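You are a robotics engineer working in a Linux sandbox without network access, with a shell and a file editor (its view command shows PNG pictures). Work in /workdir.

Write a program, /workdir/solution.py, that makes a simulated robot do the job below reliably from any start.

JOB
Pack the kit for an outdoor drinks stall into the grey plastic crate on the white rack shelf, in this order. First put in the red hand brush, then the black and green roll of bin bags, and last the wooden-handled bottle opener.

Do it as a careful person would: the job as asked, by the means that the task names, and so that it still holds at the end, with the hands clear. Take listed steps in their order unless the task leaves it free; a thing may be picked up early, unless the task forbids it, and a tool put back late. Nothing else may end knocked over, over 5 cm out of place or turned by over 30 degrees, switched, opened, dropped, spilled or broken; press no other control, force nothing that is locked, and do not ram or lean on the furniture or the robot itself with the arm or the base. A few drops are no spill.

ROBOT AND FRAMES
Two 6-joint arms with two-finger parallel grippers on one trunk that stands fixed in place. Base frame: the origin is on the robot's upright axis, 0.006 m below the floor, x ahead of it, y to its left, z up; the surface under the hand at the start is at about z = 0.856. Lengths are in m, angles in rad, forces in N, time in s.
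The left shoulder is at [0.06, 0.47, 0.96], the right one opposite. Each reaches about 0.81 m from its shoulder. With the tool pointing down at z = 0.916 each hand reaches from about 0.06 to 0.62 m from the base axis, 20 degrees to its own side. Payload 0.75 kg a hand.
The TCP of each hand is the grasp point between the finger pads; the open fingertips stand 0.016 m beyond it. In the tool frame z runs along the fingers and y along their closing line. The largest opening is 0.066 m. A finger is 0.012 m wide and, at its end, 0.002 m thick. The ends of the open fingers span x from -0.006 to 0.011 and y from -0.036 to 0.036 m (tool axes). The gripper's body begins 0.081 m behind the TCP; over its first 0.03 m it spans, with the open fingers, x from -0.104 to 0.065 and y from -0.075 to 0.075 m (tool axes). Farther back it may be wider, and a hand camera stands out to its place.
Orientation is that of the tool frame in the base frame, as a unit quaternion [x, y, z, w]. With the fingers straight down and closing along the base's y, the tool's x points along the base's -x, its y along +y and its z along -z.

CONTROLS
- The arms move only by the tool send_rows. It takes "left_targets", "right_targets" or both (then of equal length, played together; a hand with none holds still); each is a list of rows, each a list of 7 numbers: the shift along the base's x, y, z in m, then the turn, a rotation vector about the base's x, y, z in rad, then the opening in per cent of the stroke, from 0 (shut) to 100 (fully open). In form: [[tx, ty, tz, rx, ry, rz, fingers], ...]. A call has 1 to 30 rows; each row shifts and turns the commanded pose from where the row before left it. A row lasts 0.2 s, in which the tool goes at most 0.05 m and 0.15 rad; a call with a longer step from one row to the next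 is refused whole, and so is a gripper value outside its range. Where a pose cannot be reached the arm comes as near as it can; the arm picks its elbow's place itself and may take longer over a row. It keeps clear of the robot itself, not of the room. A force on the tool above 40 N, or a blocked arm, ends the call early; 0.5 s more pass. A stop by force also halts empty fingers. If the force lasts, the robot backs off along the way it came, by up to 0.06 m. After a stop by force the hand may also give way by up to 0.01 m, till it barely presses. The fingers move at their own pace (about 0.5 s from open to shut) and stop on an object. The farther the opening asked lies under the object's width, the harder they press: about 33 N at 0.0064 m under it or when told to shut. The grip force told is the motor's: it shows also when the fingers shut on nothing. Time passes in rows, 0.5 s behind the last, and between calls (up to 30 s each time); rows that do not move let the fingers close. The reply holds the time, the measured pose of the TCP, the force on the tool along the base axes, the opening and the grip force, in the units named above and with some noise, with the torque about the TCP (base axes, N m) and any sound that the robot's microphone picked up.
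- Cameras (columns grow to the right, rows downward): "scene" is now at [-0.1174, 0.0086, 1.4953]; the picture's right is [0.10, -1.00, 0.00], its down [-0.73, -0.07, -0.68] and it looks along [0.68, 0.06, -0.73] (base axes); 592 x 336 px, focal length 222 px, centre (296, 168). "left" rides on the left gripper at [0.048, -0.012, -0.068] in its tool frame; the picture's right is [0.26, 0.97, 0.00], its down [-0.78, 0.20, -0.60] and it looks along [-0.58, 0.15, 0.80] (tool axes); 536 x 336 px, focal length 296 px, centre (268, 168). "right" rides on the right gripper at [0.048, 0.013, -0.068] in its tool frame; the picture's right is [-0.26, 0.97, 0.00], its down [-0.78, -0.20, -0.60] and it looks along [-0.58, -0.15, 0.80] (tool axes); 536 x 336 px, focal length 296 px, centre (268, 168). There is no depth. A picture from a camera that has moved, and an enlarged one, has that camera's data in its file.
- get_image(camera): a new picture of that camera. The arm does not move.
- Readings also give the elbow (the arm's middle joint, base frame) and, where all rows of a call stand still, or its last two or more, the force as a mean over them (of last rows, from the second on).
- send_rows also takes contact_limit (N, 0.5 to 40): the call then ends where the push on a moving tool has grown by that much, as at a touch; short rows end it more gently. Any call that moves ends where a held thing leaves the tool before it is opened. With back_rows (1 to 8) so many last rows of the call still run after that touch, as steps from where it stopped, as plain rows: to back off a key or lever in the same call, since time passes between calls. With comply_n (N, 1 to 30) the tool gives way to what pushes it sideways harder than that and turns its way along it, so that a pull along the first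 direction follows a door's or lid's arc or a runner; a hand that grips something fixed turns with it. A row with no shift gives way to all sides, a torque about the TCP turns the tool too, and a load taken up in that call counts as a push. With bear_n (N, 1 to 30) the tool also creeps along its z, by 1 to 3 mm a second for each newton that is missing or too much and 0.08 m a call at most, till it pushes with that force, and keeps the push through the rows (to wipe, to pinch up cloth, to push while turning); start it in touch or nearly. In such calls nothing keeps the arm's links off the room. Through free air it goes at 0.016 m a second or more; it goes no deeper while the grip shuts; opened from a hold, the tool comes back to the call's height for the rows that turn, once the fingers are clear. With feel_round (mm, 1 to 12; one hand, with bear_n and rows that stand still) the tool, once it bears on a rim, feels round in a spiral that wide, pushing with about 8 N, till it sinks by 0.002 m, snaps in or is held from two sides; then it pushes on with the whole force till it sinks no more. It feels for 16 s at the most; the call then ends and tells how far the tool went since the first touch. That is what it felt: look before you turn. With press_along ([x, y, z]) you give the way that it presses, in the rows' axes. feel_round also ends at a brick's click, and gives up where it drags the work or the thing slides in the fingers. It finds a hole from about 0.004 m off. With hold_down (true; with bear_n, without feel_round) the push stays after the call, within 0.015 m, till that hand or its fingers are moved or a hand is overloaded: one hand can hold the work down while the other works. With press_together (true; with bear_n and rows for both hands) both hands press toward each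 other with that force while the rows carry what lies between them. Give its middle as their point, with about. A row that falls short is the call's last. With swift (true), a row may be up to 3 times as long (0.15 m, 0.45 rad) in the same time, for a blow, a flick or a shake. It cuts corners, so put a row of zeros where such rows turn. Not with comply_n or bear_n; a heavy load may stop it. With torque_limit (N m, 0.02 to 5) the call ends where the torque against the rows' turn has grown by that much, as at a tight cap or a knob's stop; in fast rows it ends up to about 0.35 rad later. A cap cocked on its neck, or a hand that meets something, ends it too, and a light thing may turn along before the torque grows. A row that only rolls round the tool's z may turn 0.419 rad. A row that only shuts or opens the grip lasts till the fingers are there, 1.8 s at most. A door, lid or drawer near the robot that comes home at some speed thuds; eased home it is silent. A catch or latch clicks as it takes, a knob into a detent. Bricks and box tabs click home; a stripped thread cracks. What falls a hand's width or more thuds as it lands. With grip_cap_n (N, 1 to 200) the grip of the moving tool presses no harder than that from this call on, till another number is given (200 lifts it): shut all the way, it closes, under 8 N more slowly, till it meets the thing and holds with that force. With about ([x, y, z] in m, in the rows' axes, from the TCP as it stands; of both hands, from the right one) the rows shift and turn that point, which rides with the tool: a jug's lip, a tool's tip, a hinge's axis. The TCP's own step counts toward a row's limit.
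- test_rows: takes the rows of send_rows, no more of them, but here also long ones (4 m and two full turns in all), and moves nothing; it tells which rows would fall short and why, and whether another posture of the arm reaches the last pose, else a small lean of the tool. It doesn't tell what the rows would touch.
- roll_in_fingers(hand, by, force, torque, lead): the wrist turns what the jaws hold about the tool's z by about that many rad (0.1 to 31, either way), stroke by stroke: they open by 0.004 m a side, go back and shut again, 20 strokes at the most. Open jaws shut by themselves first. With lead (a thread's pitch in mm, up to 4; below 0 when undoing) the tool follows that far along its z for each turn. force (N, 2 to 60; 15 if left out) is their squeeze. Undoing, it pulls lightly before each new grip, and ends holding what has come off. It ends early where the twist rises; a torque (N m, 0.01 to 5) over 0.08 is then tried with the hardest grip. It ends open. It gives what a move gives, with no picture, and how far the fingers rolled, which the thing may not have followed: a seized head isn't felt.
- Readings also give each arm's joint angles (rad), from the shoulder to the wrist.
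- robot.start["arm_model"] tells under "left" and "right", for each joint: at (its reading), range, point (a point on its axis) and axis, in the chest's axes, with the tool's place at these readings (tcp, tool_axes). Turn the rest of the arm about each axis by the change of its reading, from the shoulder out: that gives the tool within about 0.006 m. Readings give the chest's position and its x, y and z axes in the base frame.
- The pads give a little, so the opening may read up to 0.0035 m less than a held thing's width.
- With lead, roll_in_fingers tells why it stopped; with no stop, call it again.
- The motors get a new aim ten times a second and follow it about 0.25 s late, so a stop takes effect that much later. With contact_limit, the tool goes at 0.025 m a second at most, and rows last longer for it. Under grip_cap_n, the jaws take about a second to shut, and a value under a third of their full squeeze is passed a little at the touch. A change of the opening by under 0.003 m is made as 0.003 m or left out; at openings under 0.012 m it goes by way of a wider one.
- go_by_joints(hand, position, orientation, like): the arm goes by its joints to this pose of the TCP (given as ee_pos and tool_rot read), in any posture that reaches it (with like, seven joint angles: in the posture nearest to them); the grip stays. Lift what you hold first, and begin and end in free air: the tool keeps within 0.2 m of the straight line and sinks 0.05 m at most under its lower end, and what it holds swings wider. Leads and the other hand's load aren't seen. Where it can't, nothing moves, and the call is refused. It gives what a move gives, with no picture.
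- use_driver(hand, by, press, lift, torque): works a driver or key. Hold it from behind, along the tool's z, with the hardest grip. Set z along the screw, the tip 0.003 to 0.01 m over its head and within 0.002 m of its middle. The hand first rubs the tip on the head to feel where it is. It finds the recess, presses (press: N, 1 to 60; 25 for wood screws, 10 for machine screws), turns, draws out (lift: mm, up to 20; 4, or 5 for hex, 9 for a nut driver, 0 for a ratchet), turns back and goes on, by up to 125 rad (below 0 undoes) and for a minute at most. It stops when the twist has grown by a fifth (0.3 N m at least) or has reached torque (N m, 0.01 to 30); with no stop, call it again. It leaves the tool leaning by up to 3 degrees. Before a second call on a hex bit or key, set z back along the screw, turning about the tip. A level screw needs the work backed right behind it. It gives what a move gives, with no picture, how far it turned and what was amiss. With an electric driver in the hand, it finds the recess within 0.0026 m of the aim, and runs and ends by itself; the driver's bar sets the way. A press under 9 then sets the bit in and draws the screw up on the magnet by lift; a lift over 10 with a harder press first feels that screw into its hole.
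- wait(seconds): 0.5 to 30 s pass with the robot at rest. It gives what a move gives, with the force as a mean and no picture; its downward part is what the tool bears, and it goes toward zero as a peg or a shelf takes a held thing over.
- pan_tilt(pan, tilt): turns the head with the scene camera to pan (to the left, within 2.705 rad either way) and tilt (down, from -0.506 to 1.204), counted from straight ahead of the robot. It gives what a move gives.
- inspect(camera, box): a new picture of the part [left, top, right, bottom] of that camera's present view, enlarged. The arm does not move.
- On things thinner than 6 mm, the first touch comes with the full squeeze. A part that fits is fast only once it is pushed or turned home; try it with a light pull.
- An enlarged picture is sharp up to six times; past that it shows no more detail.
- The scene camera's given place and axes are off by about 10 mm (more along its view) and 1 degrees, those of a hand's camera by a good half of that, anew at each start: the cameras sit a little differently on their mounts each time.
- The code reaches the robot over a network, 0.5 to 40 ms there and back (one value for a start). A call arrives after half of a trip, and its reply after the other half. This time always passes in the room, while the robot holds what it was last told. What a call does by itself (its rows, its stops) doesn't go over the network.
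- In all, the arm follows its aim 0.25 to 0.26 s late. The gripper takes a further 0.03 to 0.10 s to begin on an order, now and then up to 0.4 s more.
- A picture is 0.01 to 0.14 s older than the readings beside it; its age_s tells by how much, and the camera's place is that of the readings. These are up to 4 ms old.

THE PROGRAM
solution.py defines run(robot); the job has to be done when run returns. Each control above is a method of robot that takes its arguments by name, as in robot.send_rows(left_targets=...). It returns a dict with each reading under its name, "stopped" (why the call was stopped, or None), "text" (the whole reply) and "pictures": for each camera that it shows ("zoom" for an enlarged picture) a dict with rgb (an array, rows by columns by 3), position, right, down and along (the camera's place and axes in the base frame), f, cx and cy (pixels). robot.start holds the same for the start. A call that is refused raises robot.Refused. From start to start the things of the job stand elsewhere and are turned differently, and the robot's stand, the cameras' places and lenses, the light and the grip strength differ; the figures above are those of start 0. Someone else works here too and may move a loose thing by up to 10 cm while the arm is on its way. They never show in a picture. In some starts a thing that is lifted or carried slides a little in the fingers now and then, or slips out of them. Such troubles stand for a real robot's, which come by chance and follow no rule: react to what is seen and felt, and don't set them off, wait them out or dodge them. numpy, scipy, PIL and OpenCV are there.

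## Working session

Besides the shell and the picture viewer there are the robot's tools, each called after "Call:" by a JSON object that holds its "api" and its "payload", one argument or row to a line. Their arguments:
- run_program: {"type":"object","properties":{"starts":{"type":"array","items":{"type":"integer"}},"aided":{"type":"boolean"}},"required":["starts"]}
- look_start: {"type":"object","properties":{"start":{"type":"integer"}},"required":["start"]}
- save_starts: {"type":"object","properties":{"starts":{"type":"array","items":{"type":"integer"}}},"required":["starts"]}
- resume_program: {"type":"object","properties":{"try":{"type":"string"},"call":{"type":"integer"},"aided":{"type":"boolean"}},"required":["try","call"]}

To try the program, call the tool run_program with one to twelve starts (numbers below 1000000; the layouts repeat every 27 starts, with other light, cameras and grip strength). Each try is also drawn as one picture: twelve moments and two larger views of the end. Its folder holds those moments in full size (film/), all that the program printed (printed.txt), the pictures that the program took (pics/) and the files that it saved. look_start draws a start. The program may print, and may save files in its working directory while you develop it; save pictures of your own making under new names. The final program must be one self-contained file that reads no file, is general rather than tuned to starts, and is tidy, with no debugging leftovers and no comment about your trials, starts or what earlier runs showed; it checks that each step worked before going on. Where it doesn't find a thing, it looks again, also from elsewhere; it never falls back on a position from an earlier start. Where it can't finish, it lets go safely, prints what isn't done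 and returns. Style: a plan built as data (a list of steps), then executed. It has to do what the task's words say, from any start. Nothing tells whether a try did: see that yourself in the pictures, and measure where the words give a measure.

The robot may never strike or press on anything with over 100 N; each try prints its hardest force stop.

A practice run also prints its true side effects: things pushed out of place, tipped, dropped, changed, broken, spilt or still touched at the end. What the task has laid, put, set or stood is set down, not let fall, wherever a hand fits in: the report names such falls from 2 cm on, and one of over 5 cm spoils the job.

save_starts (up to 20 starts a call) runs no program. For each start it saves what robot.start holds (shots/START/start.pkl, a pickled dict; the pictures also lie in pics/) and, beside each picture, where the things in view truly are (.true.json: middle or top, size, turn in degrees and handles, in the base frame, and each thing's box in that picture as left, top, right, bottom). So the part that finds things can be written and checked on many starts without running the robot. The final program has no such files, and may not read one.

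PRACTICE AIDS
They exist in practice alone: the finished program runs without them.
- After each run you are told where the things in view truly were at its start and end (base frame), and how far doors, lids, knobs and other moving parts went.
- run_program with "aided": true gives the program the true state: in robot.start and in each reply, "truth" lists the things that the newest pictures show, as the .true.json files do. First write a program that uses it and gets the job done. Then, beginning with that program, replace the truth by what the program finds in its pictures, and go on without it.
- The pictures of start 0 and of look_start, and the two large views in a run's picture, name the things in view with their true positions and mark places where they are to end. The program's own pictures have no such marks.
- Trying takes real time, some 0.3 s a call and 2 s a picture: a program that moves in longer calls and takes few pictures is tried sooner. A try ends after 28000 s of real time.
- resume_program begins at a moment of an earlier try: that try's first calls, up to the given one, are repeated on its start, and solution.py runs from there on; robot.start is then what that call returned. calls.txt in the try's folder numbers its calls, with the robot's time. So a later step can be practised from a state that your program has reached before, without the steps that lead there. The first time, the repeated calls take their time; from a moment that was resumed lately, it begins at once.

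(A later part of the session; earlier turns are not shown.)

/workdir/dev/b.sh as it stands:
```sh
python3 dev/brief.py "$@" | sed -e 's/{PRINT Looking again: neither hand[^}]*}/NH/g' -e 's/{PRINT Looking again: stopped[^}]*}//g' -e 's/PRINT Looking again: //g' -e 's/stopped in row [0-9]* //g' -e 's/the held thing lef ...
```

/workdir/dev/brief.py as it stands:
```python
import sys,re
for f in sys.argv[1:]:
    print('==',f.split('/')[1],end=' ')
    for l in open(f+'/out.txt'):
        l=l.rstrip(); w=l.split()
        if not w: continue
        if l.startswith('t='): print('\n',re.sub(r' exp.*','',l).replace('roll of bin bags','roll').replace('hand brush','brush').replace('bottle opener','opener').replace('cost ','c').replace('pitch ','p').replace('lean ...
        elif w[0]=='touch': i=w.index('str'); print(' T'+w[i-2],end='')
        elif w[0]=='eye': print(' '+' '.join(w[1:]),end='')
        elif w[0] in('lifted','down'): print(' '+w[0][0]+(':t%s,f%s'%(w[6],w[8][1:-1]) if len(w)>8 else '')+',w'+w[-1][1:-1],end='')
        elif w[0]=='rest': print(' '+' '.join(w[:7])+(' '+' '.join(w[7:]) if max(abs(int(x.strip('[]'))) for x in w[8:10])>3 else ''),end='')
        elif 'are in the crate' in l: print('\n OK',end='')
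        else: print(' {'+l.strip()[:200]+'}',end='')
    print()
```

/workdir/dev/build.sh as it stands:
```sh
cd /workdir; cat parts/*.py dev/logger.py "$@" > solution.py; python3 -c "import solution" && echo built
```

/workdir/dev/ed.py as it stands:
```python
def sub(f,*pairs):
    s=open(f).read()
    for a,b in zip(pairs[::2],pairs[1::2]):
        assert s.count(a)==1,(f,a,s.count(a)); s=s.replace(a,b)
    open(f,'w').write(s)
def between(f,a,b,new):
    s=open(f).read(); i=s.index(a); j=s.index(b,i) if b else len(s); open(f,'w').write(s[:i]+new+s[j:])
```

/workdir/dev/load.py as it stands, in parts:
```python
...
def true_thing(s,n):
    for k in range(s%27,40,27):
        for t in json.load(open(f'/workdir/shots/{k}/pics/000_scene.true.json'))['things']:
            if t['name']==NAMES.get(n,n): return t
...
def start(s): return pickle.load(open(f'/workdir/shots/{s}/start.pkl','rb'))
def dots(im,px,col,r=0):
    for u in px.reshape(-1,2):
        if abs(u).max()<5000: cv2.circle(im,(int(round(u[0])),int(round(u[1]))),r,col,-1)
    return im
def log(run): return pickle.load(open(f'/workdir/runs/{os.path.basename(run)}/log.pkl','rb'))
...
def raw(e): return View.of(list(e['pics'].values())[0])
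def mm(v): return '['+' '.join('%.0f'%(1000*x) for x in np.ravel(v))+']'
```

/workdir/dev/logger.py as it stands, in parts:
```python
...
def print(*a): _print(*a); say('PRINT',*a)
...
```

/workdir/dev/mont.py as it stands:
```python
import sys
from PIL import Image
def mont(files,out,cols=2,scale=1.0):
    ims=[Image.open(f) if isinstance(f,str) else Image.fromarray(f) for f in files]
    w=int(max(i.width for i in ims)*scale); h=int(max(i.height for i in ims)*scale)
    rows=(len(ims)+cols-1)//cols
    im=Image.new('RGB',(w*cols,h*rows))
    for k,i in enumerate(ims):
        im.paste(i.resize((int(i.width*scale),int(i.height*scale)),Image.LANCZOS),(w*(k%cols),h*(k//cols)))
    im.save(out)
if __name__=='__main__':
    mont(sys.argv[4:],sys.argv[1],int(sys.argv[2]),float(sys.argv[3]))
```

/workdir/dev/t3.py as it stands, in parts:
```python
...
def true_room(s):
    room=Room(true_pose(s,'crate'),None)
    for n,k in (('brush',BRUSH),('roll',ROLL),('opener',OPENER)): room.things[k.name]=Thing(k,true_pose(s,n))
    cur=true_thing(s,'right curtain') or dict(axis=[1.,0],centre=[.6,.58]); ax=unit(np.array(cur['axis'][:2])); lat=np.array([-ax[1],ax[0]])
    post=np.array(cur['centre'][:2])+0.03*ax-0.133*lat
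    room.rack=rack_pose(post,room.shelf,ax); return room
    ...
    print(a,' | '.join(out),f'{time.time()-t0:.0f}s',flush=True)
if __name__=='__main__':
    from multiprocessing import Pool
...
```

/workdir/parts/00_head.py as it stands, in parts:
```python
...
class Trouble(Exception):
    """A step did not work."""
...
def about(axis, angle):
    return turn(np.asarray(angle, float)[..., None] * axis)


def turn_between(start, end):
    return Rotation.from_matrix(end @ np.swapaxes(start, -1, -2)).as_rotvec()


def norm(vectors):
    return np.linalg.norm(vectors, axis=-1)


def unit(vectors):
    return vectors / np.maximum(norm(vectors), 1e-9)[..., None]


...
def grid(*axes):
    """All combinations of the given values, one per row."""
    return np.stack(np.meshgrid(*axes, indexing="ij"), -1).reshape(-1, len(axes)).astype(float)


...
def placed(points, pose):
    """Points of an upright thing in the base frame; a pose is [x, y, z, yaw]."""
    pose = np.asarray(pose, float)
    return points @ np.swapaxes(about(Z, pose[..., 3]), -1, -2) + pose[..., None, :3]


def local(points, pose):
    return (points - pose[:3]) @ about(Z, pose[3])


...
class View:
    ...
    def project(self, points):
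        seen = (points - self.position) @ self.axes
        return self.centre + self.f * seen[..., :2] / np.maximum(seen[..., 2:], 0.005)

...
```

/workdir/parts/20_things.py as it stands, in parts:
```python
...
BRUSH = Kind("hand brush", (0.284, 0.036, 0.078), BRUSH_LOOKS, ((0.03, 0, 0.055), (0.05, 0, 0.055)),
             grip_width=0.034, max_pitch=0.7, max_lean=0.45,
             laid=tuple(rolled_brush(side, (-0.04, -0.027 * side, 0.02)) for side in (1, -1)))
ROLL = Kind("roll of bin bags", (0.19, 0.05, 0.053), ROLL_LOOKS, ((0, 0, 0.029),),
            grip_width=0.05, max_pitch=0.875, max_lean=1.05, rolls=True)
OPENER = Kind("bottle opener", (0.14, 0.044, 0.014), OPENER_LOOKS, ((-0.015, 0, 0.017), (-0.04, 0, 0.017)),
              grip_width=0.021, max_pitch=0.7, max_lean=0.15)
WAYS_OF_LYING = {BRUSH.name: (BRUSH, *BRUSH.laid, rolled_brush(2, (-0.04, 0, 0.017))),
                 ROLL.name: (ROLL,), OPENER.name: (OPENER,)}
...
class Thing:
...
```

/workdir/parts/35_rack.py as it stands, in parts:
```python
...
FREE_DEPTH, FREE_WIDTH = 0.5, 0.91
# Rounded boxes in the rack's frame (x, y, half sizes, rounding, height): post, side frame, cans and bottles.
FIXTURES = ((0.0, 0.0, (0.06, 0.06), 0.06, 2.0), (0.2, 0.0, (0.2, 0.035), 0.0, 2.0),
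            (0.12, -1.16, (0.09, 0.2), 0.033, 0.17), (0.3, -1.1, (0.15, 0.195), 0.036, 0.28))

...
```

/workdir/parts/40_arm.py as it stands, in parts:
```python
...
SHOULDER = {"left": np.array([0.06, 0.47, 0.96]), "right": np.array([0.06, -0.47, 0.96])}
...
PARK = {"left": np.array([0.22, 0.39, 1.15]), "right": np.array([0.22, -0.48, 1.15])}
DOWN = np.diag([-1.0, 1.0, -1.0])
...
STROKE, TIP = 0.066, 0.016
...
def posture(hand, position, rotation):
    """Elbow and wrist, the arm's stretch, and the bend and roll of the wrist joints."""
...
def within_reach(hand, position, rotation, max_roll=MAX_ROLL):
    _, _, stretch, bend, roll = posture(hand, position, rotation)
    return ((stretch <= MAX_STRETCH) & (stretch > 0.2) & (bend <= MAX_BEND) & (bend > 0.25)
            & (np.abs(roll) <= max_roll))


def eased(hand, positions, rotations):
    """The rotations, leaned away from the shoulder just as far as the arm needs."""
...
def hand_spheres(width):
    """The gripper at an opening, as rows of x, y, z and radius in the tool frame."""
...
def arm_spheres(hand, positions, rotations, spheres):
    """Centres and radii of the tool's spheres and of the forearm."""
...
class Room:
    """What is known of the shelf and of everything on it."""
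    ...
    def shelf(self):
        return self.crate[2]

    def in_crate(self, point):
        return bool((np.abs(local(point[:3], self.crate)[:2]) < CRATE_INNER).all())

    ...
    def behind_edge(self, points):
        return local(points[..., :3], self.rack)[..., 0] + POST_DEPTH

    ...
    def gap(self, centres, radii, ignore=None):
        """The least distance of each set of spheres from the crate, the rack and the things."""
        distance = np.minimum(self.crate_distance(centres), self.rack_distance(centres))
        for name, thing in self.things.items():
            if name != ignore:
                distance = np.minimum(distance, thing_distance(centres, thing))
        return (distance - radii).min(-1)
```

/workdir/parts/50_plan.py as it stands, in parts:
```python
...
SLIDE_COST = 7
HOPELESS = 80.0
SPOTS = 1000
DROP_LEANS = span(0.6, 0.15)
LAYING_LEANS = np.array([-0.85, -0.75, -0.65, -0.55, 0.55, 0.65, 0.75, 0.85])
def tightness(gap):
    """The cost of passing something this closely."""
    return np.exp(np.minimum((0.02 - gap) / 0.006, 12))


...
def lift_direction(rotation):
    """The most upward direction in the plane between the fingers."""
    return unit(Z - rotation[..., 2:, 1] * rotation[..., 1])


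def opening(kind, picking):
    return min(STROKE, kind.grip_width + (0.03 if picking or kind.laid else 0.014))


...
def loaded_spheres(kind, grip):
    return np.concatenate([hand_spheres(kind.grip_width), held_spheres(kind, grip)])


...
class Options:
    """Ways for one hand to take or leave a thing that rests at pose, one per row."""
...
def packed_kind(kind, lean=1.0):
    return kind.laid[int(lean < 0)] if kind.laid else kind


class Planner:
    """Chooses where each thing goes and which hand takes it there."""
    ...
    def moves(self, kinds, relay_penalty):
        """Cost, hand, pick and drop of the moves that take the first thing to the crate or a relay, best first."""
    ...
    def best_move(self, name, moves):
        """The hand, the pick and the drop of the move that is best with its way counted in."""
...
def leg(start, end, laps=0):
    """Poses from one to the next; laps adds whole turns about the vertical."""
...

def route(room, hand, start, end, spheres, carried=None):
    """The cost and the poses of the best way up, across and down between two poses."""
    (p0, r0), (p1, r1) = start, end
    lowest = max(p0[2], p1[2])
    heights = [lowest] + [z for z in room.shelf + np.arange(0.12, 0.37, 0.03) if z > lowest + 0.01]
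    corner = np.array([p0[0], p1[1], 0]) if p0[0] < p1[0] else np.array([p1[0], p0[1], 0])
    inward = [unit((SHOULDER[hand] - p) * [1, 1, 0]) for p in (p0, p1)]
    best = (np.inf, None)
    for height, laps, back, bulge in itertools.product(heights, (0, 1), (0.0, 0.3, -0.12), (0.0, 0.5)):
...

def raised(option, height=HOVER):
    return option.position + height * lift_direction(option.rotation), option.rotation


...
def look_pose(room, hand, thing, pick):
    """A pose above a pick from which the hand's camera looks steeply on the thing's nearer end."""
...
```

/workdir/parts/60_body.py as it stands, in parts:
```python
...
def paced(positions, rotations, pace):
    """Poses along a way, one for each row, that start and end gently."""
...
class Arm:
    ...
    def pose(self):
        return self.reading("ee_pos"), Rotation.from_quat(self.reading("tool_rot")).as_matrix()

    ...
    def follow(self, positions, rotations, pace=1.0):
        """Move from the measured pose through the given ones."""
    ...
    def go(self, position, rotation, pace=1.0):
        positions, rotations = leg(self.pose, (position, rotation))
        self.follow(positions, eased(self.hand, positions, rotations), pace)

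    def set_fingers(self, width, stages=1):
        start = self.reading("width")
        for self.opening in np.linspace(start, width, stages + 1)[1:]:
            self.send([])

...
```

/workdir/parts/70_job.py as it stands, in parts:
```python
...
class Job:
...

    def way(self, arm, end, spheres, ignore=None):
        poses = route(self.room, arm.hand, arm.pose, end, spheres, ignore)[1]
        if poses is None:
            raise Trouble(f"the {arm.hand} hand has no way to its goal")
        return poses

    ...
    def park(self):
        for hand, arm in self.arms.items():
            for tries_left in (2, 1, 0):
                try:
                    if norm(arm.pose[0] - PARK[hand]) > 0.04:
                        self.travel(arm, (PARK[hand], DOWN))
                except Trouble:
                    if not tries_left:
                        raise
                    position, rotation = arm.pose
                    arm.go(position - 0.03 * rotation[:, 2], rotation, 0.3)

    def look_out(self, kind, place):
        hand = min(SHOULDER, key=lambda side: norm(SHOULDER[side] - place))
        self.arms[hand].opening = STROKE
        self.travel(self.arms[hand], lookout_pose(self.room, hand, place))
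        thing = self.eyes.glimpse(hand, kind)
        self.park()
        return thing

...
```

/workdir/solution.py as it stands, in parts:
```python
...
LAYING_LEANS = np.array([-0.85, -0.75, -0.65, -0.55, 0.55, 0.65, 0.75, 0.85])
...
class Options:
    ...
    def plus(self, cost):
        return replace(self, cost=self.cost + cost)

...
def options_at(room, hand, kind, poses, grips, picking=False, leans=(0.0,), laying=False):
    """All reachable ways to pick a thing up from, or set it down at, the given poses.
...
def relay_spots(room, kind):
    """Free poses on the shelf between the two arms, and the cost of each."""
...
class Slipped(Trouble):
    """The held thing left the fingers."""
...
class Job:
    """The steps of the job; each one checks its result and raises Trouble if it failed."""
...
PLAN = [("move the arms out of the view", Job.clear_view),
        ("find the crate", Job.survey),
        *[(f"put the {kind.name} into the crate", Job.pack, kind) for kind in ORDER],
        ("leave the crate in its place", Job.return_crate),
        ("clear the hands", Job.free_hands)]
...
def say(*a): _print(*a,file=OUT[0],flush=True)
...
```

```bash
cd /workdir; export OMP_NUM_THREADS=1; cat > dev/slips.py <<'E'
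import glob,re,collections
C=collections.Counter()
for f in sorted(glob.glob('/workdir/runs/*/out.txt')):
    cur=None
    for l in open(f):
        if l.startswith('t='): cur=l; lifted=0; C[l.split()[1]]+=1
        if 'lifted' in l: lifted=1
        if 'STOPPED' in l and 'left the tool' in l and cur:
            h=re.search(r'\((\w+) hand',l)[1]; P=re.findall(r"\('\[([^\]]*)\]",l); fr=re.search(r'from \[([^\]]*)',cur)
            print(f.split('/')[3],cur.split()[1],'relay' if 'relay' in cur else 'crate','after lift' if lifted else 'in lift','from',fr and fr[1].split()[:3],'at',P[-1 if h=='right' else 0] if P else '')
print(C)
E
python3 dev/slips.py | tr -d "',"; cd dev; python3 - <<'E'
from load import *
print(true_thing(0,'right curtain'))
E
```

```text
012_start54 roll crate in lift from [323 123 856] at 325 122 933
012_start55 bottle crate in lift from [279 -86 843] at 287 -100 896
012_start74 roll relay in lift from [536 -398 847] at 539 -398 921
012_start74 roll relay after lift from [537 -398 847] at 521 -398 968
012_start74 bottle crate after lift from [298 -58 847] at 332 -95 978
012_start74 bottle crate after lift from [341 -53 847] at 340 -104 996
013_start81 roll relay in lift from [532 -213 855] at 539 -225 928
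013_start91 hand crate after lift from [325 87 848] at 500 -61 1004
013_start91 bottle relay in lift from [303 -120 848] at 289 -148 911
013_start91 bottle crate after lift from [319 53 848] at 312 24 976
014_start108 bottle crate in lift from [320 -22 856] at 333 -24 920
014_start108 bottle crate in lift from [326 -44 856] at 359 -15 920
014_start114 roll relay in lift from [459 -273 860] at 474 -281 925
015_start120 bottle crate in lift from [418 -25 850] at 424 -53 914
015_start123 roll crate in lift from [444 -306 844] at 460 -298 916
016_start125 roll relay after lift from [589 -280 850] at 387 -204 930
016_start125 roll relay in lift from [418 -228 850] at 426 -229 919
016_start127 roll relay in lift from [666 -238 857] at 657 -243 924
016_start127 bottle relay after lift from [414 -105 857] at 410 -59 921
016_start134 roll crate in lift from [321 121 841] at 319 129 913
Counter({roll: 114 bottle: 86 hand: 68})
{'name': 'right curtain', 'centre': [0.516, 0.534, 1.215], 'handles': [[0.452, 0.533, 1.286]], 'moves': 'slides', 'axis': [1.0, 0.01, 0.0], 'now': 0.6446, 'shut_open': [0.0, 0.806], 'box': [81, 0, 238, 241]}
```

```bash
cd /workdir/dev; export OMP_NUM_THREADS=1; python3 - <<'E'
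from load import *
ims=[]
for r in ('017_start135','017_start136','017_start140'):
    L=log(r); rack=L[-1]['room']['rack']; last=None
    for e in L:
        c=e['truth'].get('right curtain')
        if e['tag'].startswith('glimpse') and 'left' in e['pics']:
            p=np.array(e['now']['left_ee_pos']); R=Rotation.from_quat(e['now']['left_tool_rot']).as_matrix(); C,rad=arm_spheres('left',p,R,hand_spheres(STROKE)); C=local(C,rack); k=(C[:,1]+rad).argmax()
            print(r[-3:],c['now'],'tcp',mm(local(p,rack)),'elbow',mm(local(np.array(e['now']['left_elbow']),rack)),'most left',mm(C[k]),mm(rad[k]))
    print('curtain',mm(local(np.array(L[0]['truth']['right curtain']['centre']),rack)),'shoulder',mm(local(SHOULDER['left'],rack)))
L=log('017_start135'); rack=L[-1]['room']['rack']
for e in (L[1],[e for e in L if e['tag'].startswith('locate')][-1]):
    v=raw(e); im=v.rgb.copy()
    for x,col in ((-.3,(255,0,0)),(-.2,(0,255,0)),(-.1,(0,0,255)),(0,(255,255,0))): dots(im,v.project(placed(grid([x],[.133],np.arange(-.2,.6,.02)),rack)),col,2)
    ims.append(im)
mont(ims,'/tmp/a.png',2,1)
E
```

```text
135 0.6722 tcp [-315 -162 261] elbow [-491 75 409] most left [-491 75 409] [54]
135 0.6722 tcp [40 -193 256] elbow [-311 -18 337] most left [-312 -18 338] [54]
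135 0.6722 tcp [-277 -128 260] elbow [-492 74 409] most left [-492 74 409] [54]
curtain [-31 131 358] shoulder [-488 70 103]
136 0.664 tcp [-317 -87 261] elbow [-523 126 415] most left [-523 126 415] [54]
136 0.664 tcp [-30 -146 256] elbow [-310 -6 361] most left [-310 -6 360] [54]
136 0.664 tcp [-246 -142 259] elbow [-462 63 422] most left [-462 63 422] [54]
curtain [-23 139 359] shoulder [-476 76 117]
140 0.6392 tcp [-324 -172 262] elbow [-437 102 423] most left [-437 102 423] [54]
140 0.6392 tcp [-40 -164 260] elbow [-276 -9 358] most left [-276 -9 358] [54]
140 0.6392 tcp [-282 -115 261] elbow [-458 126 420] most left [-457 126 421] [54]
curtain [-49 120 358] shoulder [-434 94 117]
```

View /tmp/a.png

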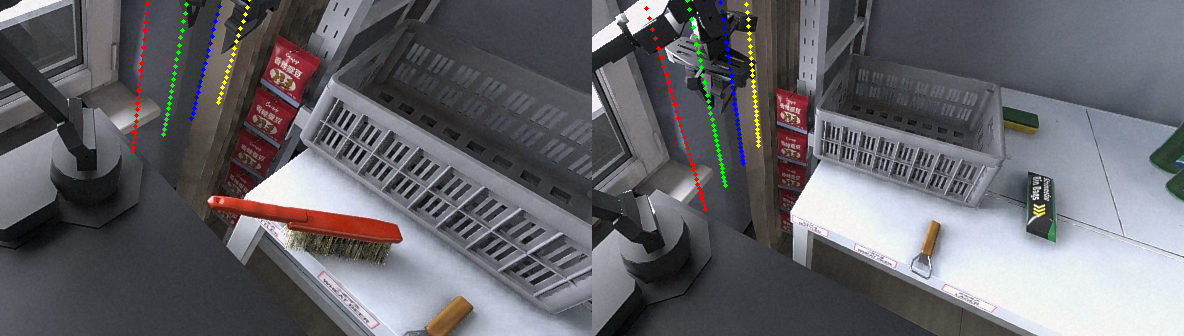

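```bash
cd /workdir/dev; export OMP_NUM_THREADS=1 OPENBLAS_NUM_THREADS=1; python3 - <<'E'
from load import *
for r in ('017_start135','017_start136'):
    print([(e['tag'][:10],round(e['now']['t']),e['truth']['right curtain']['now']) for e in log(r)[10:17]])
E
cat > t45.py <<'E'
from t3 import *
# cache the planned moves of each layout
def plan(s):
    room=true_room(s); pl=Planner(room); order=[BRUSH,ROLL,OPENER]; out=[]
    for i,k in enumerate(order):
      for it in range(4):
        mv=pl.moves(order[i:],15*it)
        if not mv: room.things.pop(k.name); break
        h,p,d=pl.best_move(k.name,mv); inc=room.in_crate(d.pose)
        out.append((s,k.name,h,vars(p),vars(d),inc,room.crate,room.rack,{n:(WAYS_OF_LYING[n].index(t.kind),t.pose) for n,t in room.things.items()}))
        room.things[k.name]=Thing(packed_kind(k,d.lean) if inc else k,d.pose)
        if inc: break
    return out
if __name__=='__main__':
    if not os.path.exists('moves.pkl'):
        from multiprocessing import Pool
        with Pool(2) as P: pickle.dump(sum(P.map(plan,range(27),1),[]),open('moves.pkl','wb'))
    R={}; t=time.time()
    for s,n,h,p,d,inc,crate,rack,th in pickle.load(open('moves.pkl','rb')):
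        room=Room(crate,rack,{m:Thing(WAYS_OF_LYING[m][i],q) for m,(i,q) in th.items()}); p,d=Options(**p),Options(**d); sp=loaded_spheres(room.things[n].kind,p.grip)
        c,(P,Q)=route(room,h,raised(p),raised(d),sp,n); g=room.gap(*arm_spheres(h,P,Q,sp),n); P,Q=paced(P,Q,.7); dep=room.behind_edge(P); z=P[:,2]-room.shelf
        R.setdefault((n,inc),[]).append([c,.2*(dep<.03+.3*z).sum(),.2*len(P),1000*dep[np.argmax(z>.2)] if inc else 1000*dep.mean(),1000*g[:len(g)//2].min(),z.max()])
    for k,v in R.items(): print(k,len(v),'cost, s at risk, s, depth, gap, top',np.mean(v,0).round(2),'least gap %.0f'%np.min(v,0)[4])
    print(time.time()-t)
E
python3 t45.py
```

```text
[('examined b', 18, 0.6446), ('close_up h', 40, 0.6446), ('side_error', 44, 0.6446), ('side_error', 49, 0.6446), ('crate_move', 68, 0.6722), ('locate han', 68, 0.6722), ('examined h', 68, 0.6722)]
[('examined b', 19, 0.6446), ('close_up h', 43, 0.6446), ('side_error', 46, 0.6446), ('side_error', 52, 0.6446), ('crate_move', 68, 0.664), ('locate han', 68, 0.664), ('examined h', 68, 0.664)]
('hand brush', True) 27 cost, s at risk, s, depth, gap, top [ 7.59  2.75  8.63 42.17 39.4   0.27] least gap 22
('roll of bin bags', False) 20 cost, s at risk, s, depth, gap, top [  2.41   0.37   5.18 141.22  48.48   0.11] least gap 31
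('roll of bin bags', True) 27 cost, s at risk, s, depth, gap, top [  5.22   0.53   7.5  131.8   37.12   0.25] least gap 23
('bottle opener', True) 25 cost, s at risk, s, depth, gap, top [ 7.99  1.88  7.3  64.02 35.73  0.24] least gap 13
('bottle opener', False) 17 cost, s at risk, s, depth, gap, top [ 1.46  0.6   2.41 69.49 54.9   0.06] least gap 13
20.950352907180786
```

```bash
cd /workdir; python3 - <<'E'
import sys; sys.path.insert(0,'dev')
from ed import *
sub('parts/35_rack.py','height): post, side frame, cans and bottles.','height): post, side frame, curtain, cans, bottles.',
'(0.2, 0.0, (0.2, 0.035), 0.0, 2.0),\n','(0.2, 0.0, (0.2, 0.035), 0.0, 2.0), (-0.03, 0.14, (0.1, 0.05), 0.03, 2.0),\n')
between('parts/50_plan.py','def route(','def raised(','''def ways_between(room, hand, start, end, loaded):
    """Ways up, across and down between two poses; a load may be drawn further over the shelf as it rises."""
    (p0, r0), (p1, r1) = start, end
    lowest = max(p0[2], p1[2])
    heights = [lowest] + [z for z in room.shelf + np.arange(0.12, 0.37, 0.03) if z > lowest + 0.01]
    corner = np.array([p0[0], p1[1], 0]) if p0[0] < p1[0] else np.array([p1[0], p0[1], 0])
    homeward = np.array([unit((SHOULDER[hand] - p) * [1, 1, 0]) for p in (p0, p1)])
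    slants = [back * homeward for back in (0.0, 0.3, -0.12)]
    if loaded:
        slants += [(slope * about(Z, room.rack[3]) @ X, down) for slope in (0.2, 0.35, 0.5) for _, down in slants[:2]]
    for height, slant, laps, bulge in itertools.product(heights, slants, (0, 1), (0.0, 0.5)):
        tops = [p + (height - p[2]) * (Z + aside) for p, aside in zip((p0, p1), slant)]
        across, turning = leg((tops[0], r0), (tops[1], r1), laps)
        share = np.arange(1, len(across) + 1)[:, None] / len(across)
        across = across + bulge * np.sin(np.pi * share) * (corner - (p0 + p1) / 2) * [1, 1, 0]
        legs = [leg(start, (tops[0], r0)), (across, turning), leg((tops[1], r1), end)]
        yield [np.concatenate(part) for part in zip(*legs)]


def route(room, hand, start, end, spheres, carried=None):
    """The cost and the poses of the best way between two poses; a thing that slips should land on the shelf."""
    best = (np.inf, None)
    for positions, wanted in ways_between(room, hand, start, end, bool(carried)):
        rotations = eased(hand, positions, wanted)
        roll = posture(hand, positions, rotations)[4]
        if not within_reach(hand, positions, rotations, 3.02).all() or np.abs(np.diff(roll)).max() > 1:
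            continue
        centres, radii = arm_spheres(hand, positions, rotations, spheres)
        gaps = np.minimum(room.gap(centres, radii, carried), (centres[..., 2] - radii).min(-1) - room.shelf + 0.005)
        from_ends = np.minimum(norm(positions - start[0]), norm(positions - end[0]))
        cost = tightness(gaps).max() + tightness(gaps - 0.04 * np.minimum(from_ends, 0.25)).sum() / 8
        cost += norm(np.diff(positions, axis=0)).sum() + 0.3 * norm(turn_between(wanted, rotations)).max()
        if carried:
            bounce = 0.02 + 0.25 * (positions[:, 2] - room.shelf)
            cost += 0.4 * np.exp(-room.behind_edge(positions).clip(min=0) / bounce).sum()
        if cost < best[0]:
            best = (cost, (positions, rotations))
    return best


''')
E
cd dev; export OMP_NUM_THREADS=1 OPENBLAS_NUM_THREADS=1; python3 t45.py
```

```text
('hand brush', True) 27 cost, s at risk, s, depth, gap, top [ 6.98  2.43  8.6  56.91 34.03  0.27] least gap 22
('roll of bin bags', False) 20 cost, s at risk, s, depth, gap, top [  2.34   0.34   5.32 145.24  50.03   0.11] least gap 31
('roll of bin bags', True) 27 cost, s at risk, s, depth, gap, top [  5.14   0.44   7.44 144.91  36.45   0.25] least gap 23
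('bottle opener', True) 25 cost, s at risk, s, depth, gap, top [ 7.6   1.25  7.15 86.8  30.86  0.25] least gap 13
('bottle opener', False) 17 cost, s at risk, s, depth, gap, top [ 1.46  0.6   2.41 69.49 54.9   0.06] least gap 13
60.44105386734009
```

```bash
cd /workdir; cat > dev/drop2.py <<'E'

_put=Job.put; DROPPED={}
def _dropping(self,arm,kind,drop):
    if DROPPED: return _put(self,arm,kind,drop)
    DROPPED[1]=1; spots,cost=relay_spots(self.room,kind.laid[0])
    f=options_at(self.room,arm.hand,kind,spots,[drop.grip],False,LAYING_LEANS,True); f=f.plus(3*cost[f.spot]); d=f[f.cost.argmin()]
    _put(self,arm,kind,d); say('  LAID',mm(d.pose))
    raise Slipped('practice')
Job.put=_dropping
del PLAN[3:5]
E
sh dev/build.sh; cat dev/drop2.py >> solution.py
```

```text
built
```

Call:
{"api": "run_program", "payload": {
  "starts": [135,136,137,138,140,141],
  "aided": true
}}

```text
start 135: the program ran to its end; ended at 139 s after 85 calls; force stops 0; side effects: none; picture: runs/018_start135/film.png
truly, at the start (base frame, m): hand brush middle [0.264, 0.177, 0.895], turned -43.0 degrees; order crate middle [0.596, 0.104, 0.941], turned 94.0 degrees; roll of bin bags middle [0.533, -0.225, 0.883], turned 177.0 degrees; bottle opener middle [0.318, -0.023, 0.863], turned 176.0 degrees; right curtain middle [0.516, 0.534, 1.215], slid to 0.6446 (shut 0.0, open 0.806); bean packet middle [0.522, 0.401, 0.916], turned -89.0 degrees; ring pull middle [0.634, -0.59, 1.02], turned to -0.0 degrees (shut 0.0, open 85.0); ring pull middle [0.612, -0.688, 1.02], turned to -0.0 degrees (shut 0.0, open 85.0); wheat beer can middle [0.635, -0.591, 0.94], turned -101.0 degrees; wheat beer can middle [0.613, -0.688, 0.94], turned -109.0 degrees
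truly, at the end (base frame, m): hand brush middle [0.668, 0.107, 0.886], turned 92.0 degrees; order crate middle [0.596, 0.104, 0.941], turned 94.0 degrees; roll of bin bags middle [0.533, -0.225, 0.883], turned 177.0 degrees; bottle opener middle [0.318, -0.023, 0.863], turned 176.0 degrees; right curtain middle [0.516, 0.534, 1.215], slid to 0.6446 (shut 0.0, open 0.806); bean packet middle [0.522, 0.401, 0.916], turned -89.0 degrees
truly, parts that move: right curtain slides from 0 (shut) to 806 (open) mm: 644.6 at the start, 644.6 to 644.6 on the way, 644.6 at the end; ring pull turns from 0 (shut) to 85 (open) degrees: -0 at the start, -0 to -0 on the way, -0 at the end; ring pull turns from 0 (shut) to 85 (open) degrees: -0 at the start, -0 to -0 on the way, -0 at the end; ring pull turns from 0 (shut) to 85 (open) degrees: -0 at the start, -0 to -0 on the way, -0 at the end
Looking again: the left hand has no way to its goal
The brush, the bin bags and the opener are in the crate.

start 136: the program ran to its end; ended at 250 s after 137 calls; force stops 1, the hardest at 40 N; side effects: none; picture: runs/018_start136/film.png
truly, at the start (base frame, m): hand brush middle [0.249, 0.246, 0.881], turned -57.0 degrees; order crate middle [0.601, 0.066, 0.928], turned -27.0 degrees; roll of bin bags middle [0.484, -0.403, 0.869], turned 90.0 degrees; bottle opener middle [0.294, -0.233, 0.85], turned -159.0 degrees; right curtain middle [0.515, 0.51, 1.202], slid to 0.6446 (shut 0.0, open 0.806); bean packet middle [0.512, 0.377, 0.903], turned -93.0 degrees
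truly, at the end (base frame, m): hand brush middle [0.63, 0.085, 0.873], turned -49.0 degrees; order crate middle [0.601, 0.066, 0.928], turned -27.0 degrees; roll of bin bags middle [0.484, -0.403, 0.869], turned 90.0 degrees; bottle opener middle [0.357, -0.28, 0.85], turned -154.0 degrees; right curtain middle [0.515, 0.51, 1.202], slid to 0.6446 (shut 0.0, open 0.806); bean packet middle [0.512, 0.377, 0.903], turned -93.0 degrees; ring pull middle [0.556, -0.619, 1.006], turned to -0.0 degrees (shut 0.0, open 85.0); ring pull middle [0.527, -0.715, 1.006], turned to -0.0 degrees (shut 0.0, open 85.0); wheat beer can middle [0.557, -0.62, 0.926], turned -105.0 degrees
truly, parts that move: right curtain slides from 0 (shut) to 806 (open) mm: 644.6 at the start, 644.6 to 644.6 on the way, 644.6 at the end; ring pull turns from 0 (shut) to 85 (open) degrees: -0 at the start, -0 to -0 on the way, -0 at the end; ring pull turns from 0 (shut) to 85 (open) degrees: -0 at the start, -0 to -0 on the way, -0 at the end; ring pull turns from 0 (shut) to 85 (open) degrees: -0 at the start, -0 to -0 on the way, -0 at the end
Looking again: practice
Looking again: the hand brush does not lie as it was seen
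The brush, the bin bags and the opener are in the crate.

start 137: the program ran to its end; ended at 107 s after 56 calls; force stops 0; side effects: order crate was pushed out of place; picture: runs/018_start137/film.png
truly, at the start (base frame, m): hand brush middle [0.288, 0.192, 0.897], turned -61.0 degrees; order crate middle [0.55, 0.051, 0.943], turned 88.0 degrees; roll of bin bags middle [0.496, -0.312, 0.884], turned 161.0 degrees; bottle opener middle [0.316, -0.186, 0.865], turned 48.0 degrees; right curtain middle [0.433, 0.56, 1.217], slid to 0.6446 (shut 0.0, open 0.806); bean packet middle [0.453, 0.428, 0.918], turned -83.0 degrees; ring pull middle [0.666, -0.546, 1.021], turned to -0.0 degrees (shut 0.0, open 85.0); ring pull middle [0.655, -0.645, 1.021], turned to -0.0 degrees (shut 0.0, open 85.0); bean packet middle [0.453, 0.428, 0.773], turned -77.0 degrees; wheat beer can middle [0.667, -0.546, 0.941], turned -95.0 degrees
truly, at the end (base frame, m): hand brush middle [0.329, 0.18, 0.876], turned 99.0 degrees; order crate middle [0.572, -0.081, 0.943], turned 106.0 degrees; roll of bin bags middle [0.488, -0.34, 0.882], turned 164.0 degrees; bottle opener middle [0.316, -0.186, 0.865], turned 48.0 degrees; bean packet middle [0.453, 0.428, 0.918], turned -83.0 degrees; bean packet middle [0.453, 0.428, 0.773], turned -77.0 degrees
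truly, parts that move: right curtain slides from 0 (shut) to 806 (open) mm: 644.6 at the start, 644.6 to 644.6 on the way, 644.6 at the end; ring pull turns from 0 (shut) to 85 (open) degrees: -0 at the start, -0 to -0 on the way, -0 at the end; ring pull turns from 0 (shut) to 85 (open) degrees: -0 at the start, -0 to -0 on the way, -0 at the end
Looking again: practice
Stopped: the left hand has no way to its goal. Not done: put the hand brush into the crate; leave the crate in its place
Could not tidy up: the left hand has no way to its goal

start 138: the program ran to its end; ended at 232 s after 131 calls; force stops 0; side effects: none; picture: runs/018_start138/film.png
truly, at the start (base frame, m): hand brush middle [0.336, 0.253, 0.895], turned -115.0 degrees; order crate middle [0.631, 0.14, 0.941], turned -86.0 degrees; roll of bin bags middle [0.531, -0.237, 0.883], turned 126.0 degrees; bottle opener middle [0.315, -0.05, 0.863], turned -30.0 degrees; ring pull middle [0.577, -0.524, 1.02], turned to -0.0 degrees (shut 0.0, open 85.0); ring pull middle [0.544, -0.619, 1.02], turned to -0.0 degrees (shut 0.0, open 85.0); right curtain middle [0.587, 0.606, 1.215], slid to 0.6446 (shut 0.0, open 0.806); wheat beer can middle [0.578, -0.525, 0.94], turned -108.0 degrees; wheat beer can middle [0.545, -0.619, 0.94], turned -116.0 degrees; bean packet middle [0.578, 0.473, 0.916], turned -96.0 degrees; crown cap middle [0.693, -0.485, 1.13], turned -82.0 degrees; ring pull middle [0.601, -0.591, 0.891], turned to -0.0 degrees (shut 0.0, open 85.0); crown cap middle [0.708, -0.621, 1.13], turned -104.0 degrees; beer bottle middle [0.693, -0.485, 0.994], turned -82.0 degrees
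truly, at the end (base frame, m): hand brush middle [0.567, 0.166, 0.886], turned -85.0 degrees; order crate middle [0.631, 0.14, 0.941], turned -86.0 degrees; roll of bin bags middle [0.531, -0.237, 0.883], turned 126.0 degrees; bottle opener middle [0.315, -0.05, 0.863], turned -30.0 degrees; ring pull middle [0.544, -0.619, 1.02], turned to -0.0 degrees (shut 0.0, open 85.0); ring pull middle [0.577, -0.524, 1.02], turned to -0.0 degrees (shut 0.0, open 85.0); wheat beer can middle [0.545, -0.619, 0.94], turned -116.0 degrees; wheat beer can middle [0.578, -0.525, 0.94], turned -108.0 degrees; right curtain middle [0.587, 0.606, 1.215], slid to 0.6446 (shut 0.0, open 0.806); bean packet middle [0.578, 0.473, 0.916], turned -96.0 degrees
truly, parts that move: ring pull turns from 0 (shut) to 85 (open) degrees: -0 at the start, -0 to -0 on the way, -0 at the end; ring pull turns from 0 (shut) to 85 (open) degrees: -0 at the start, -0 to -0 on the way, -0 at the end; right curtain slides from 0 (shut) to 806 (open) mm: 644.6 at the start, 644.6 to 644.6 on the way, 644.6 at the end; ring pull turns from 0 (shut) to 85 (open) degrees: -0 at the start, -0 to -0 on the way, -0 at the end; ring pull turns from 0 (shut) to 85 (open) degrees: -0 at the start, -0 to -0 on the way, -0 at the end
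Looking again: practice
The brush, the bin bags and the opener are in the crate.

start 140: the program ran to its end; ended at 163 s after 88 calls; force stops 0; side effects: none; picture: runs/018_start140/film.png
truly, at the start (base frame, m): hand brush middle [0.232, 0.142, 0.88], turned -90.0 degrees; order crate middle [0.53, 0.065, 0.927], turned 27.0 degrees; roll of bin bags middle [0.455, -0.344, 0.868], turned 131.0 degrees; bottle opener middle [0.227, -0.173, 0.848], turned 112.0 degrees; right curtain middle [0.445, 0.496, 1.201], slid to 0.6446 (shut 0.0, open 0.806); bean packet middle [0.451, 0.363, 0.902], turned -90.0 degrees
truly, at the end (base frame, m): hand brush middle [0.505, 0.059, 0.872], turned -8.0 degrees; order crate middle [0.53, 0.065, 0.927], turned 27.0 degrees; roll of bin bags middle [0.455, -0.344, 0.868], turned 131.0 degrees; bottle opener middle [0.227, -0.173, 0.848], turned 112.0 degrees; right curtain middle [0.445, 0.496, 1.201], slid to 0.6446 (shut 0.0, open 0.806); bean packet middle [0.451, 0.363, 0.902], turned -90.0 degrees; ring pull middle [0.557, -0.629, 1.005], turned to -0.0 degrees (shut 0.0, open 85.0); ring pull middle [0.535, -0.726, 1.005], turned to -0.0 degrees (shut 0.0, open 85.0); wheat beer can middle [0.558, -0.629, 0.925], turned -102.0 degrees
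truly, parts that move: right curtain slides from 0 (shut) to 806 (open) mm: 644.6 at the start, 644.6 to 644.6 on the way, 644.6 at the end; ring pull turns from 0 (shut) to 85 (open) degrees: -0 at the start, -0 to -0 on the way, -0 at the end; ring pull turns from 0 (shut) to 85 (open) degrees: -0 at the start, -0 to -0 on the way, -0 at the end; ring pull turns from 0 (shut) to 85 (open) degrees: -0 at the start, -0 to -0 on the way, -0 at the end
Looking again: practice
The brush, the bin bags and the opener are in the crate.

start 141: the program ran to its end; ended at 155 s after 91 calls; force stops 0; side effects: none; picture: runs/018_start141/film.png
truly, at the start (base frame, m): hand brush middle [0.326, 0.186, 0.891], turned 80.0 degrees; order crate middle [0.608, 0.116, 0.937], turned -4.0 degrees; roll of bin bags middle [0.468, -0.277, 0.879], turned 137.0 degrees; bottle opener middle [0.308, -0.084, 0.859], turned 86.0 degrees; right curtain middle [0.593, 0.528, 1.211], slid to 0.6446 (shut 0.0, open 0.806); ring pull middle [0.599, -0.603, 1.016], turned to -0.0 degrees (shut 0.0, open 85.0); bean packet middle [0.585, 0.395, 0.912], turned -95.0 degrees; wheat beer can middle [0.6, -0.603, 0.936], turned -107.0 degrees; wheat beer can middle [0.569, -0.698, 0.936], turned -115.0 degrees; crown cap middle [0.715, -0.561, 1.125], turned -81.0 degrees
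truly, at the end (base frame, m): hand brush middle [0.617, 0.078, 0.882], turned 14.0 degrees; order crate middle [0.608, 0.116, 0.937], turned -4.0 degrees; roll of bin bags middle [0.468, -0.277, 0.879], turned 137.0 degrees; bottle opener middle [0.308, -0.084, 0.859], turned 86.0 degrees; right curtain middle [0.593, 0.528, 1.211], slid to 0.6446 (shut 0.0, open 0.806); ring pull middle [0.599, -0.603, 1.016], turned to -0.0 degrees (shut 0.0, open 85.0); ring pull middle [0.568, -0.697, 1.016], turned to -0.0 degrees (shut 0.0, open 85.0); bean packet middle [0.585, 0.395, 0.912], turned -95.0 degrees
truly, parts that move: right curtain slides from 0 (shut) to 806 (open) mm: 644.6 at the start, 644.6 to 644.6 on the way, 644.6 at the end; ring pull turns from 0 (shut) to 85 (open) degrees: -0 at the start, -0 to -0 on the way, -0 at the end; ring pull turns from 0 (shut) to 85 (open) degrees: -0 at the start, -0 to -0 on the way, -0 at the end; ring pull turns from 0 (shut) to 85 (open) degrees: -0 at the start, -0 to -0 on the way, -0 at the end
Looking again: practice
The brush, the bin bags and the opener are in the crate.
```

```bash
cd /workdir; sh dev/b.sh runs/018* | sed 's/{practice}//g'
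```

```text
== 018_start135  {SURVEY [-1 2 1] [548 403 857 5]} L[1 -1]-1
 t=18 brush left crate c0/28 p-10 l0.15 -0.85 | C[-12 3]2 S3 S1 l:t1,f42,w35 {the left hand has no way to its goal} T-2(21) d:t1,f0,w35 L[-4 -1]-0
 t=80 brush left crate c0/28 p-10 l0.15 -0.85 | C[-14 2]3 S2 S1 l:t0,f41,w36 T1(8) d:t55,f1,w36 rest [-3 7 17] -1 tilt 90
 OK
== 018_start136  {SURVEY [-2 -1 1] [533 371 844 -55]} L[2 -5]-0
 t=20 brush left crate c0/34 p-20 l0.00 0.55 | C[-1 4]2 S3 S1 l:t1,f39,w36 T21(9) d:t39,f-16,w36 {LAID [360 -120 844 3142]}  L[4 5]0 k1/90
 t=93 brush right relay c0/41 p0 l0.15 0.00 | C[-8 5]2 k1/90 S4 T-1(23) l:t80,f-5,w22 T2(23) d:t84,f-13,w22 L[2 5]1 k1/90
 t=160 brush left crate c2/35 p30 l0.15 0.15 | C[4 14]3 k1/90 SNONE ! L[0 5]1 k1/90
 t=181 brush left crate c2/35 p30 l0.15 0.15 | C[4 14]3 k1/90 S6 T0(16) l:t82,f30,w22 FS T1(13) d:t91,f9,w22 rest [0 -9 17] -6 tilt 90
 OK
== 018_start137  {SURVEY [-0 0 0] [480 431 858 110]} L[-0 -4]-0
 t=18 brush left crate c0/24 p-10 l0.15 -0.75 | C[4 -4]-1 S0 S1 l:t0,f42,w36 T-9(26) d:t42,f-46,w36 {TEXT left hand out of reach, approached as far as the arm can: row 1 (row 1: the arm can't take that pose from this posture; short by 0.0 m and 0.052 rad)} {LAID [320 180 858 1571]}  {PRINT Stopped: the left hand has no way to its goal. Not done: put the hand brush into the crate; leave the crate in its place} {PRINT Could not tidy up: the left hand has no way to its goal}
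== 018_start138  {SURVEY [0 -1 2] [605 471 858 -105]} L[2 -3]-0
 t=18 brush left crate c1/33 p-20 l0.15 -0.75 | C[0 -6]4 S9 S1 l:t2,f41,w36 T1(22) d:t38,f-26,w36 {LAID [400 150 858 1571]}  L[2 -6]-0 k2/90
 t=98 brush right relay c2/52 p30 l0.15 0.00 | C[17 -4]-0 k2/90 S0 T4(16) l:t91,f0,w24 T2(11) d:t97,f-3,w21 L[2 -5]-0 k2/90
 t=160 brush left crate c1/43 p20 l0.00 0.00 | C[9 6]5 k2/90 S9 T-3(19) l:t88,f41,w22 T-5(19) d:t90,f12,w21 rest [-11 8 16] 1 tilt 90
 OK
== 018_start140  {SURVEY [-1 -0 2] [490 372 844 0]} L[2 -5]0
 t=19 brush left crate c3/23 p20 l0.30 -0.85 | C[16 1]2 S7 S0 l:t1,f36,w36 T7(7) d:t33,f-8,w36 {LAID [280 -60 844 5105]}  L[-1 4]0 k1/90
 t=92 brush left crate c1/21 p20 l0.15 -0.15 | C[10 2]2 k1/90 S1 T3(21) l:t98,f22,w22 T-4(14) d:t90,f11,w22 rest [-1 -5 16] -5 tilt 90
 OK
== 018_start141  {SURVEY [-3 -1 3] [608 395 855 -90]} L[-2 5]-0
 t=18 brush left crate c2/27 p-20 l0.30 0.85 | C[6 4]-1 S2 S1 l:t0,f40,w37 T8(14) d:t33,f-14,w37 {LAID [340 150 855 1571]}  L[3 -3]-0 k2/90
 t=81 brush left crate c9/46 p0 l0.15 -0.30 | C[-3 -3]-1 k2/90 S1 T-3(22) l:t96,f23,w22 T-7(15) d:t117,f5,w22 rest [6 3 15] 3 tilt 90
 OK
```

```bash
cd /workdir; tail -9 runs/018_start137/out.txt | cut -c1-330; tail -12 runs/018_start137/calls.txt | tr '\n' ';'; ls runs/018_start137/film | tr '\n' ' '; cd dev; python3 - <<'E'
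from load import *
F=sorted(glob.glob('../runs/018_start137/film/*'))[6:]
mont([cv2.imread(f)[20:330,0:420,::-1] for f in F],'/tmp/a.png',3,1)
E
```

```text
  eye S1
   lifted rel [30 -0 21] tilt 0 foot [42] w [36]
  touch 22(-0) 19(5) 15(7) 12(7) 9(8) 5(8) 2(8) -1(6) -4(11) -6(13) -7(17) -8(22) -9(26) -9(10) str 0.265 err [4 -3 -9]
   down rel [22 -3 28] tilt 42 foot [-46] w [36]
  TEXT left hand out of reach, approached as far as the arm can: row 1 (row 1: the arm can't take that pose from this posture; short by 0.0 m and 0.052 rad)
  LAID [320 180 858 1571]
PRINT Looking again: practice
PRINT Stopped: the left hand has no way to its goal. Not done: put the hand brush into the crate; leave the crate in its place
PRINT Could not tidy up: the left hand has no way to its goal
45 88.0 s send_rows;46 89.2 s send_rows;47 90.3 s send_rows;48 90.3 s inspect;49 92.3 s send_rows;50 93.5 s send_rows;51 95.2 s send_rows;52 98.0 s send_rows;53 100.1 s send_rows;54 102.3 s send_rows;55 104.5 s send_rows;56 106.7 s send_rows;00_0s.png 01_5s.png 02_18s.png 03_26s.png 04_48s.png 05_59s.png 06_68s.png 07_79s.png 08_85s.png 09_90s.png 10_105s.png 11_107s.png 
```

View /tmp/a.png

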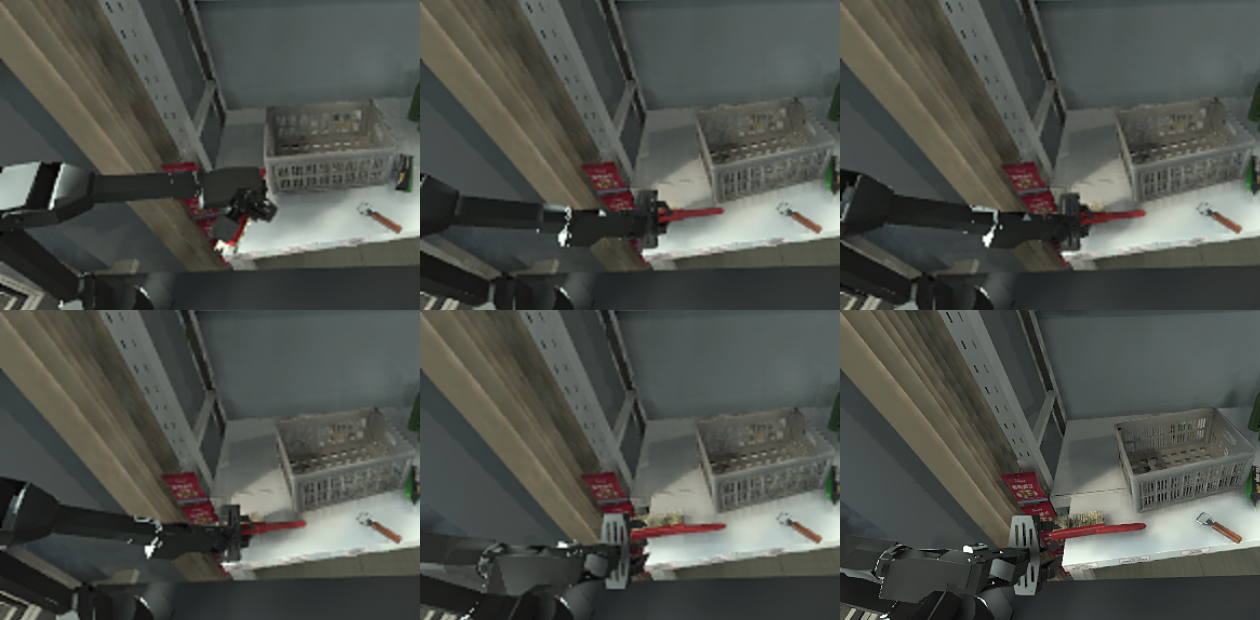

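```bash
cd /workdir; python3 - <<'E'
import sys; sys.path.insert(0,'dev')
from ed import *
sub('parts/50_plan.py','''        if not within_reach(hand, positions, rotations, 3.02).all() or np.abs(np.diff(roll)).max() > 1:
            continue
''','''        cost = BARRED * (np.sum(~within_reach(hand, positions, rotations, 3.02)) + 20 * np.sum(np.abs(np.diff(roll)) > 1))
        if cost >= best[0]:
            continue
''','        cost = tightness(gaps).max() + tightness','        cost += tightness(gaps).max() + tightness','HOPELESS = 80.0\n','HOPELESS = 80.0\nBARRED = 300.0\n')
between('parts/70_job.py','    def way(self','    def look_out','''    def way(self, arm, end, spheres, carried=None):
        cost, poses = route(self.room, arm.hand, arm.pose, end, spheres, carried)
        if cost >= BARRED:
            raise Trouble(f"the {arm.hand} hand has no clear way to its goal")
        return poses

    def travel(self, arm, end):
        arm.follow(*self.way(arm, end, hand_spheres(arm.opening)))

    def park(self):
        """Bring the hands back out of the view; one that is hindered first rises a little."""
        for hand, arm in self.arms.items():
            for tries_left in range(5, -1, -1):
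                if norm(arm.pose[0] - PARK[hand]) < 0.04:
                    break
                cost, poses = route(self.room, hand, arm.pose, (PARK[hand], DOWN), hand_spheres(arm.opening))
                try:
                    if cost < BARRED or not tries_left:
                        arm.follow(*poses)
                    else:
                        arm.rise(0.04)
                except Trouble:
                    if not tries_left:
                        raise
                    arm.rise(0.03)

''')
sub('parts/70_job.py','''        position, rotation = arm.pose
        arm.go(position + 0.06 * lift_direction(rotation), rotation, 0.3)
''','''        arm.rise(0.06)
''')
sub('parts/60_body.py','''    def set_fingers(self''','''    def rise(self, height):
        position, rotation = self.pose
        self.go(position + height * lift_direction(rotation), rotation, 0.3)

    def set_fingers(self''')
E
cd dev; export OMP_NUM_THREADS=1 OPENBLAS_NUM_THREADS=1; cat > t46.py <<'E'
from t3 import *
print([j['range'] for j in start(0)['arm_model']['left']['joints']] if 'joints' in start(0)['arm_model']['left'] else start(0)['arm_model']['left'].keys())
R=[]; t=time.time()
for s,n,h,p,d,inc,crate,rack,th in pickle.load(open('moves.pkl','rb')):
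    room=Room(crate,rack,{m:Thing(WAYS_OF_LYING[m][i],q) for m,(i,q) in th.items()}); p,d=Options(**p),Options(**d); k=room.things[n].kind
    lp=look_pose(room,h,room.things[n],p); c1=route(room,h,(PARK[h],DOWN),lp,hand_spheres(STROKE))[0]
    P,Q=leg(lp,raised(p)); Q=eased(h,P,Q); g=room.gap(*arm_spheres(h,P,Q,hand_spheres(STROKE)),n).min()
    room.things[n]=Thing(packed_kind(k,d.lean) if inc else k,d.pose); a,b=raised(d,.06); b=eased(h,a[None],b[None])[0]
    c2=route(room,h,(a,b),(PARK[h],DOWN),hand_spheres(opening(k,False)))[0]
    R.append([s,c1,1000*g,c2,posture(h,p.position,p.rotation)[2],posture(h,d.position,d.rotation)[2],posture(h,*lp)[2]])
R=np.array(R); print(np.percentile(R,[0,5,50,95,100],0).round(2),time.time()-t)
E
python3 t46.py
```

```text
dict_keys(['at', 'range', 'point', 'axis', 'slides', 'tcp', 'tool_axes'])
[[  0.     0.23   8.66   0.55   0.26   0.41   0.26]
 [  1.     0.27  13.73   0.57   0.32   0.43   0.3 ]
 [ 13.     0.54  41.29   0.9    0.48   0.56   0.47]
 [ 25.     2.02 126.54   4.12   0.58   0.58   0.58]
 [ 26.     3.43 174.78  39.92   0.58   0.58   0.58]] 13.89799427986145
```

```bash
cd /workdir; sh dev/build.sh; cd dev; export OMP_NUM_THREADS=1; sed -i "s/^print(\[j.*/print(start(0)['arm_model']['left']['range'])/; s/^    R.append/    if c2>6: print(s,n,h,inc,'%.0f'%c2,'gap at start %.0f'%(1000*room.gap(*arm_spheres(h,a,b,hand_spheres(opening(k,False))))),'lift',lift_direction(d.rotation))\n    R.append/" t46.py; python3 t46.py | head -8
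```

```text
built
[[-3.05433, 3.05433], [-1.81514, 1.22173], [0.0, 0.0], [0.03491, 3.10669], [-3.05433, 3.05433], [-1.8326, 2.19911], [-3.05433, 3.05433]]
22 hand brush left True 40 gap at start -1 lift [-0.471  0.439  0.765]
22 roll of bin bags left True 9 gap at start 12 lift [-0.044  0.143  0.989]
24 roll of bin bags right True 15 gap at start 4 lift [-0.  0.  1.]
[[  0.     0.23   8.66   0.55   0.26   0.41   0.26]
 [  1.     0.27  13.73   0.57   0.32   0.43   0.3 ]
 [ 13.     0.54  41.29   0.9    0.48   0.56   0.47]
 [ 25.     2.02 126.54   4.12   0.58   0.58   0.58]
```

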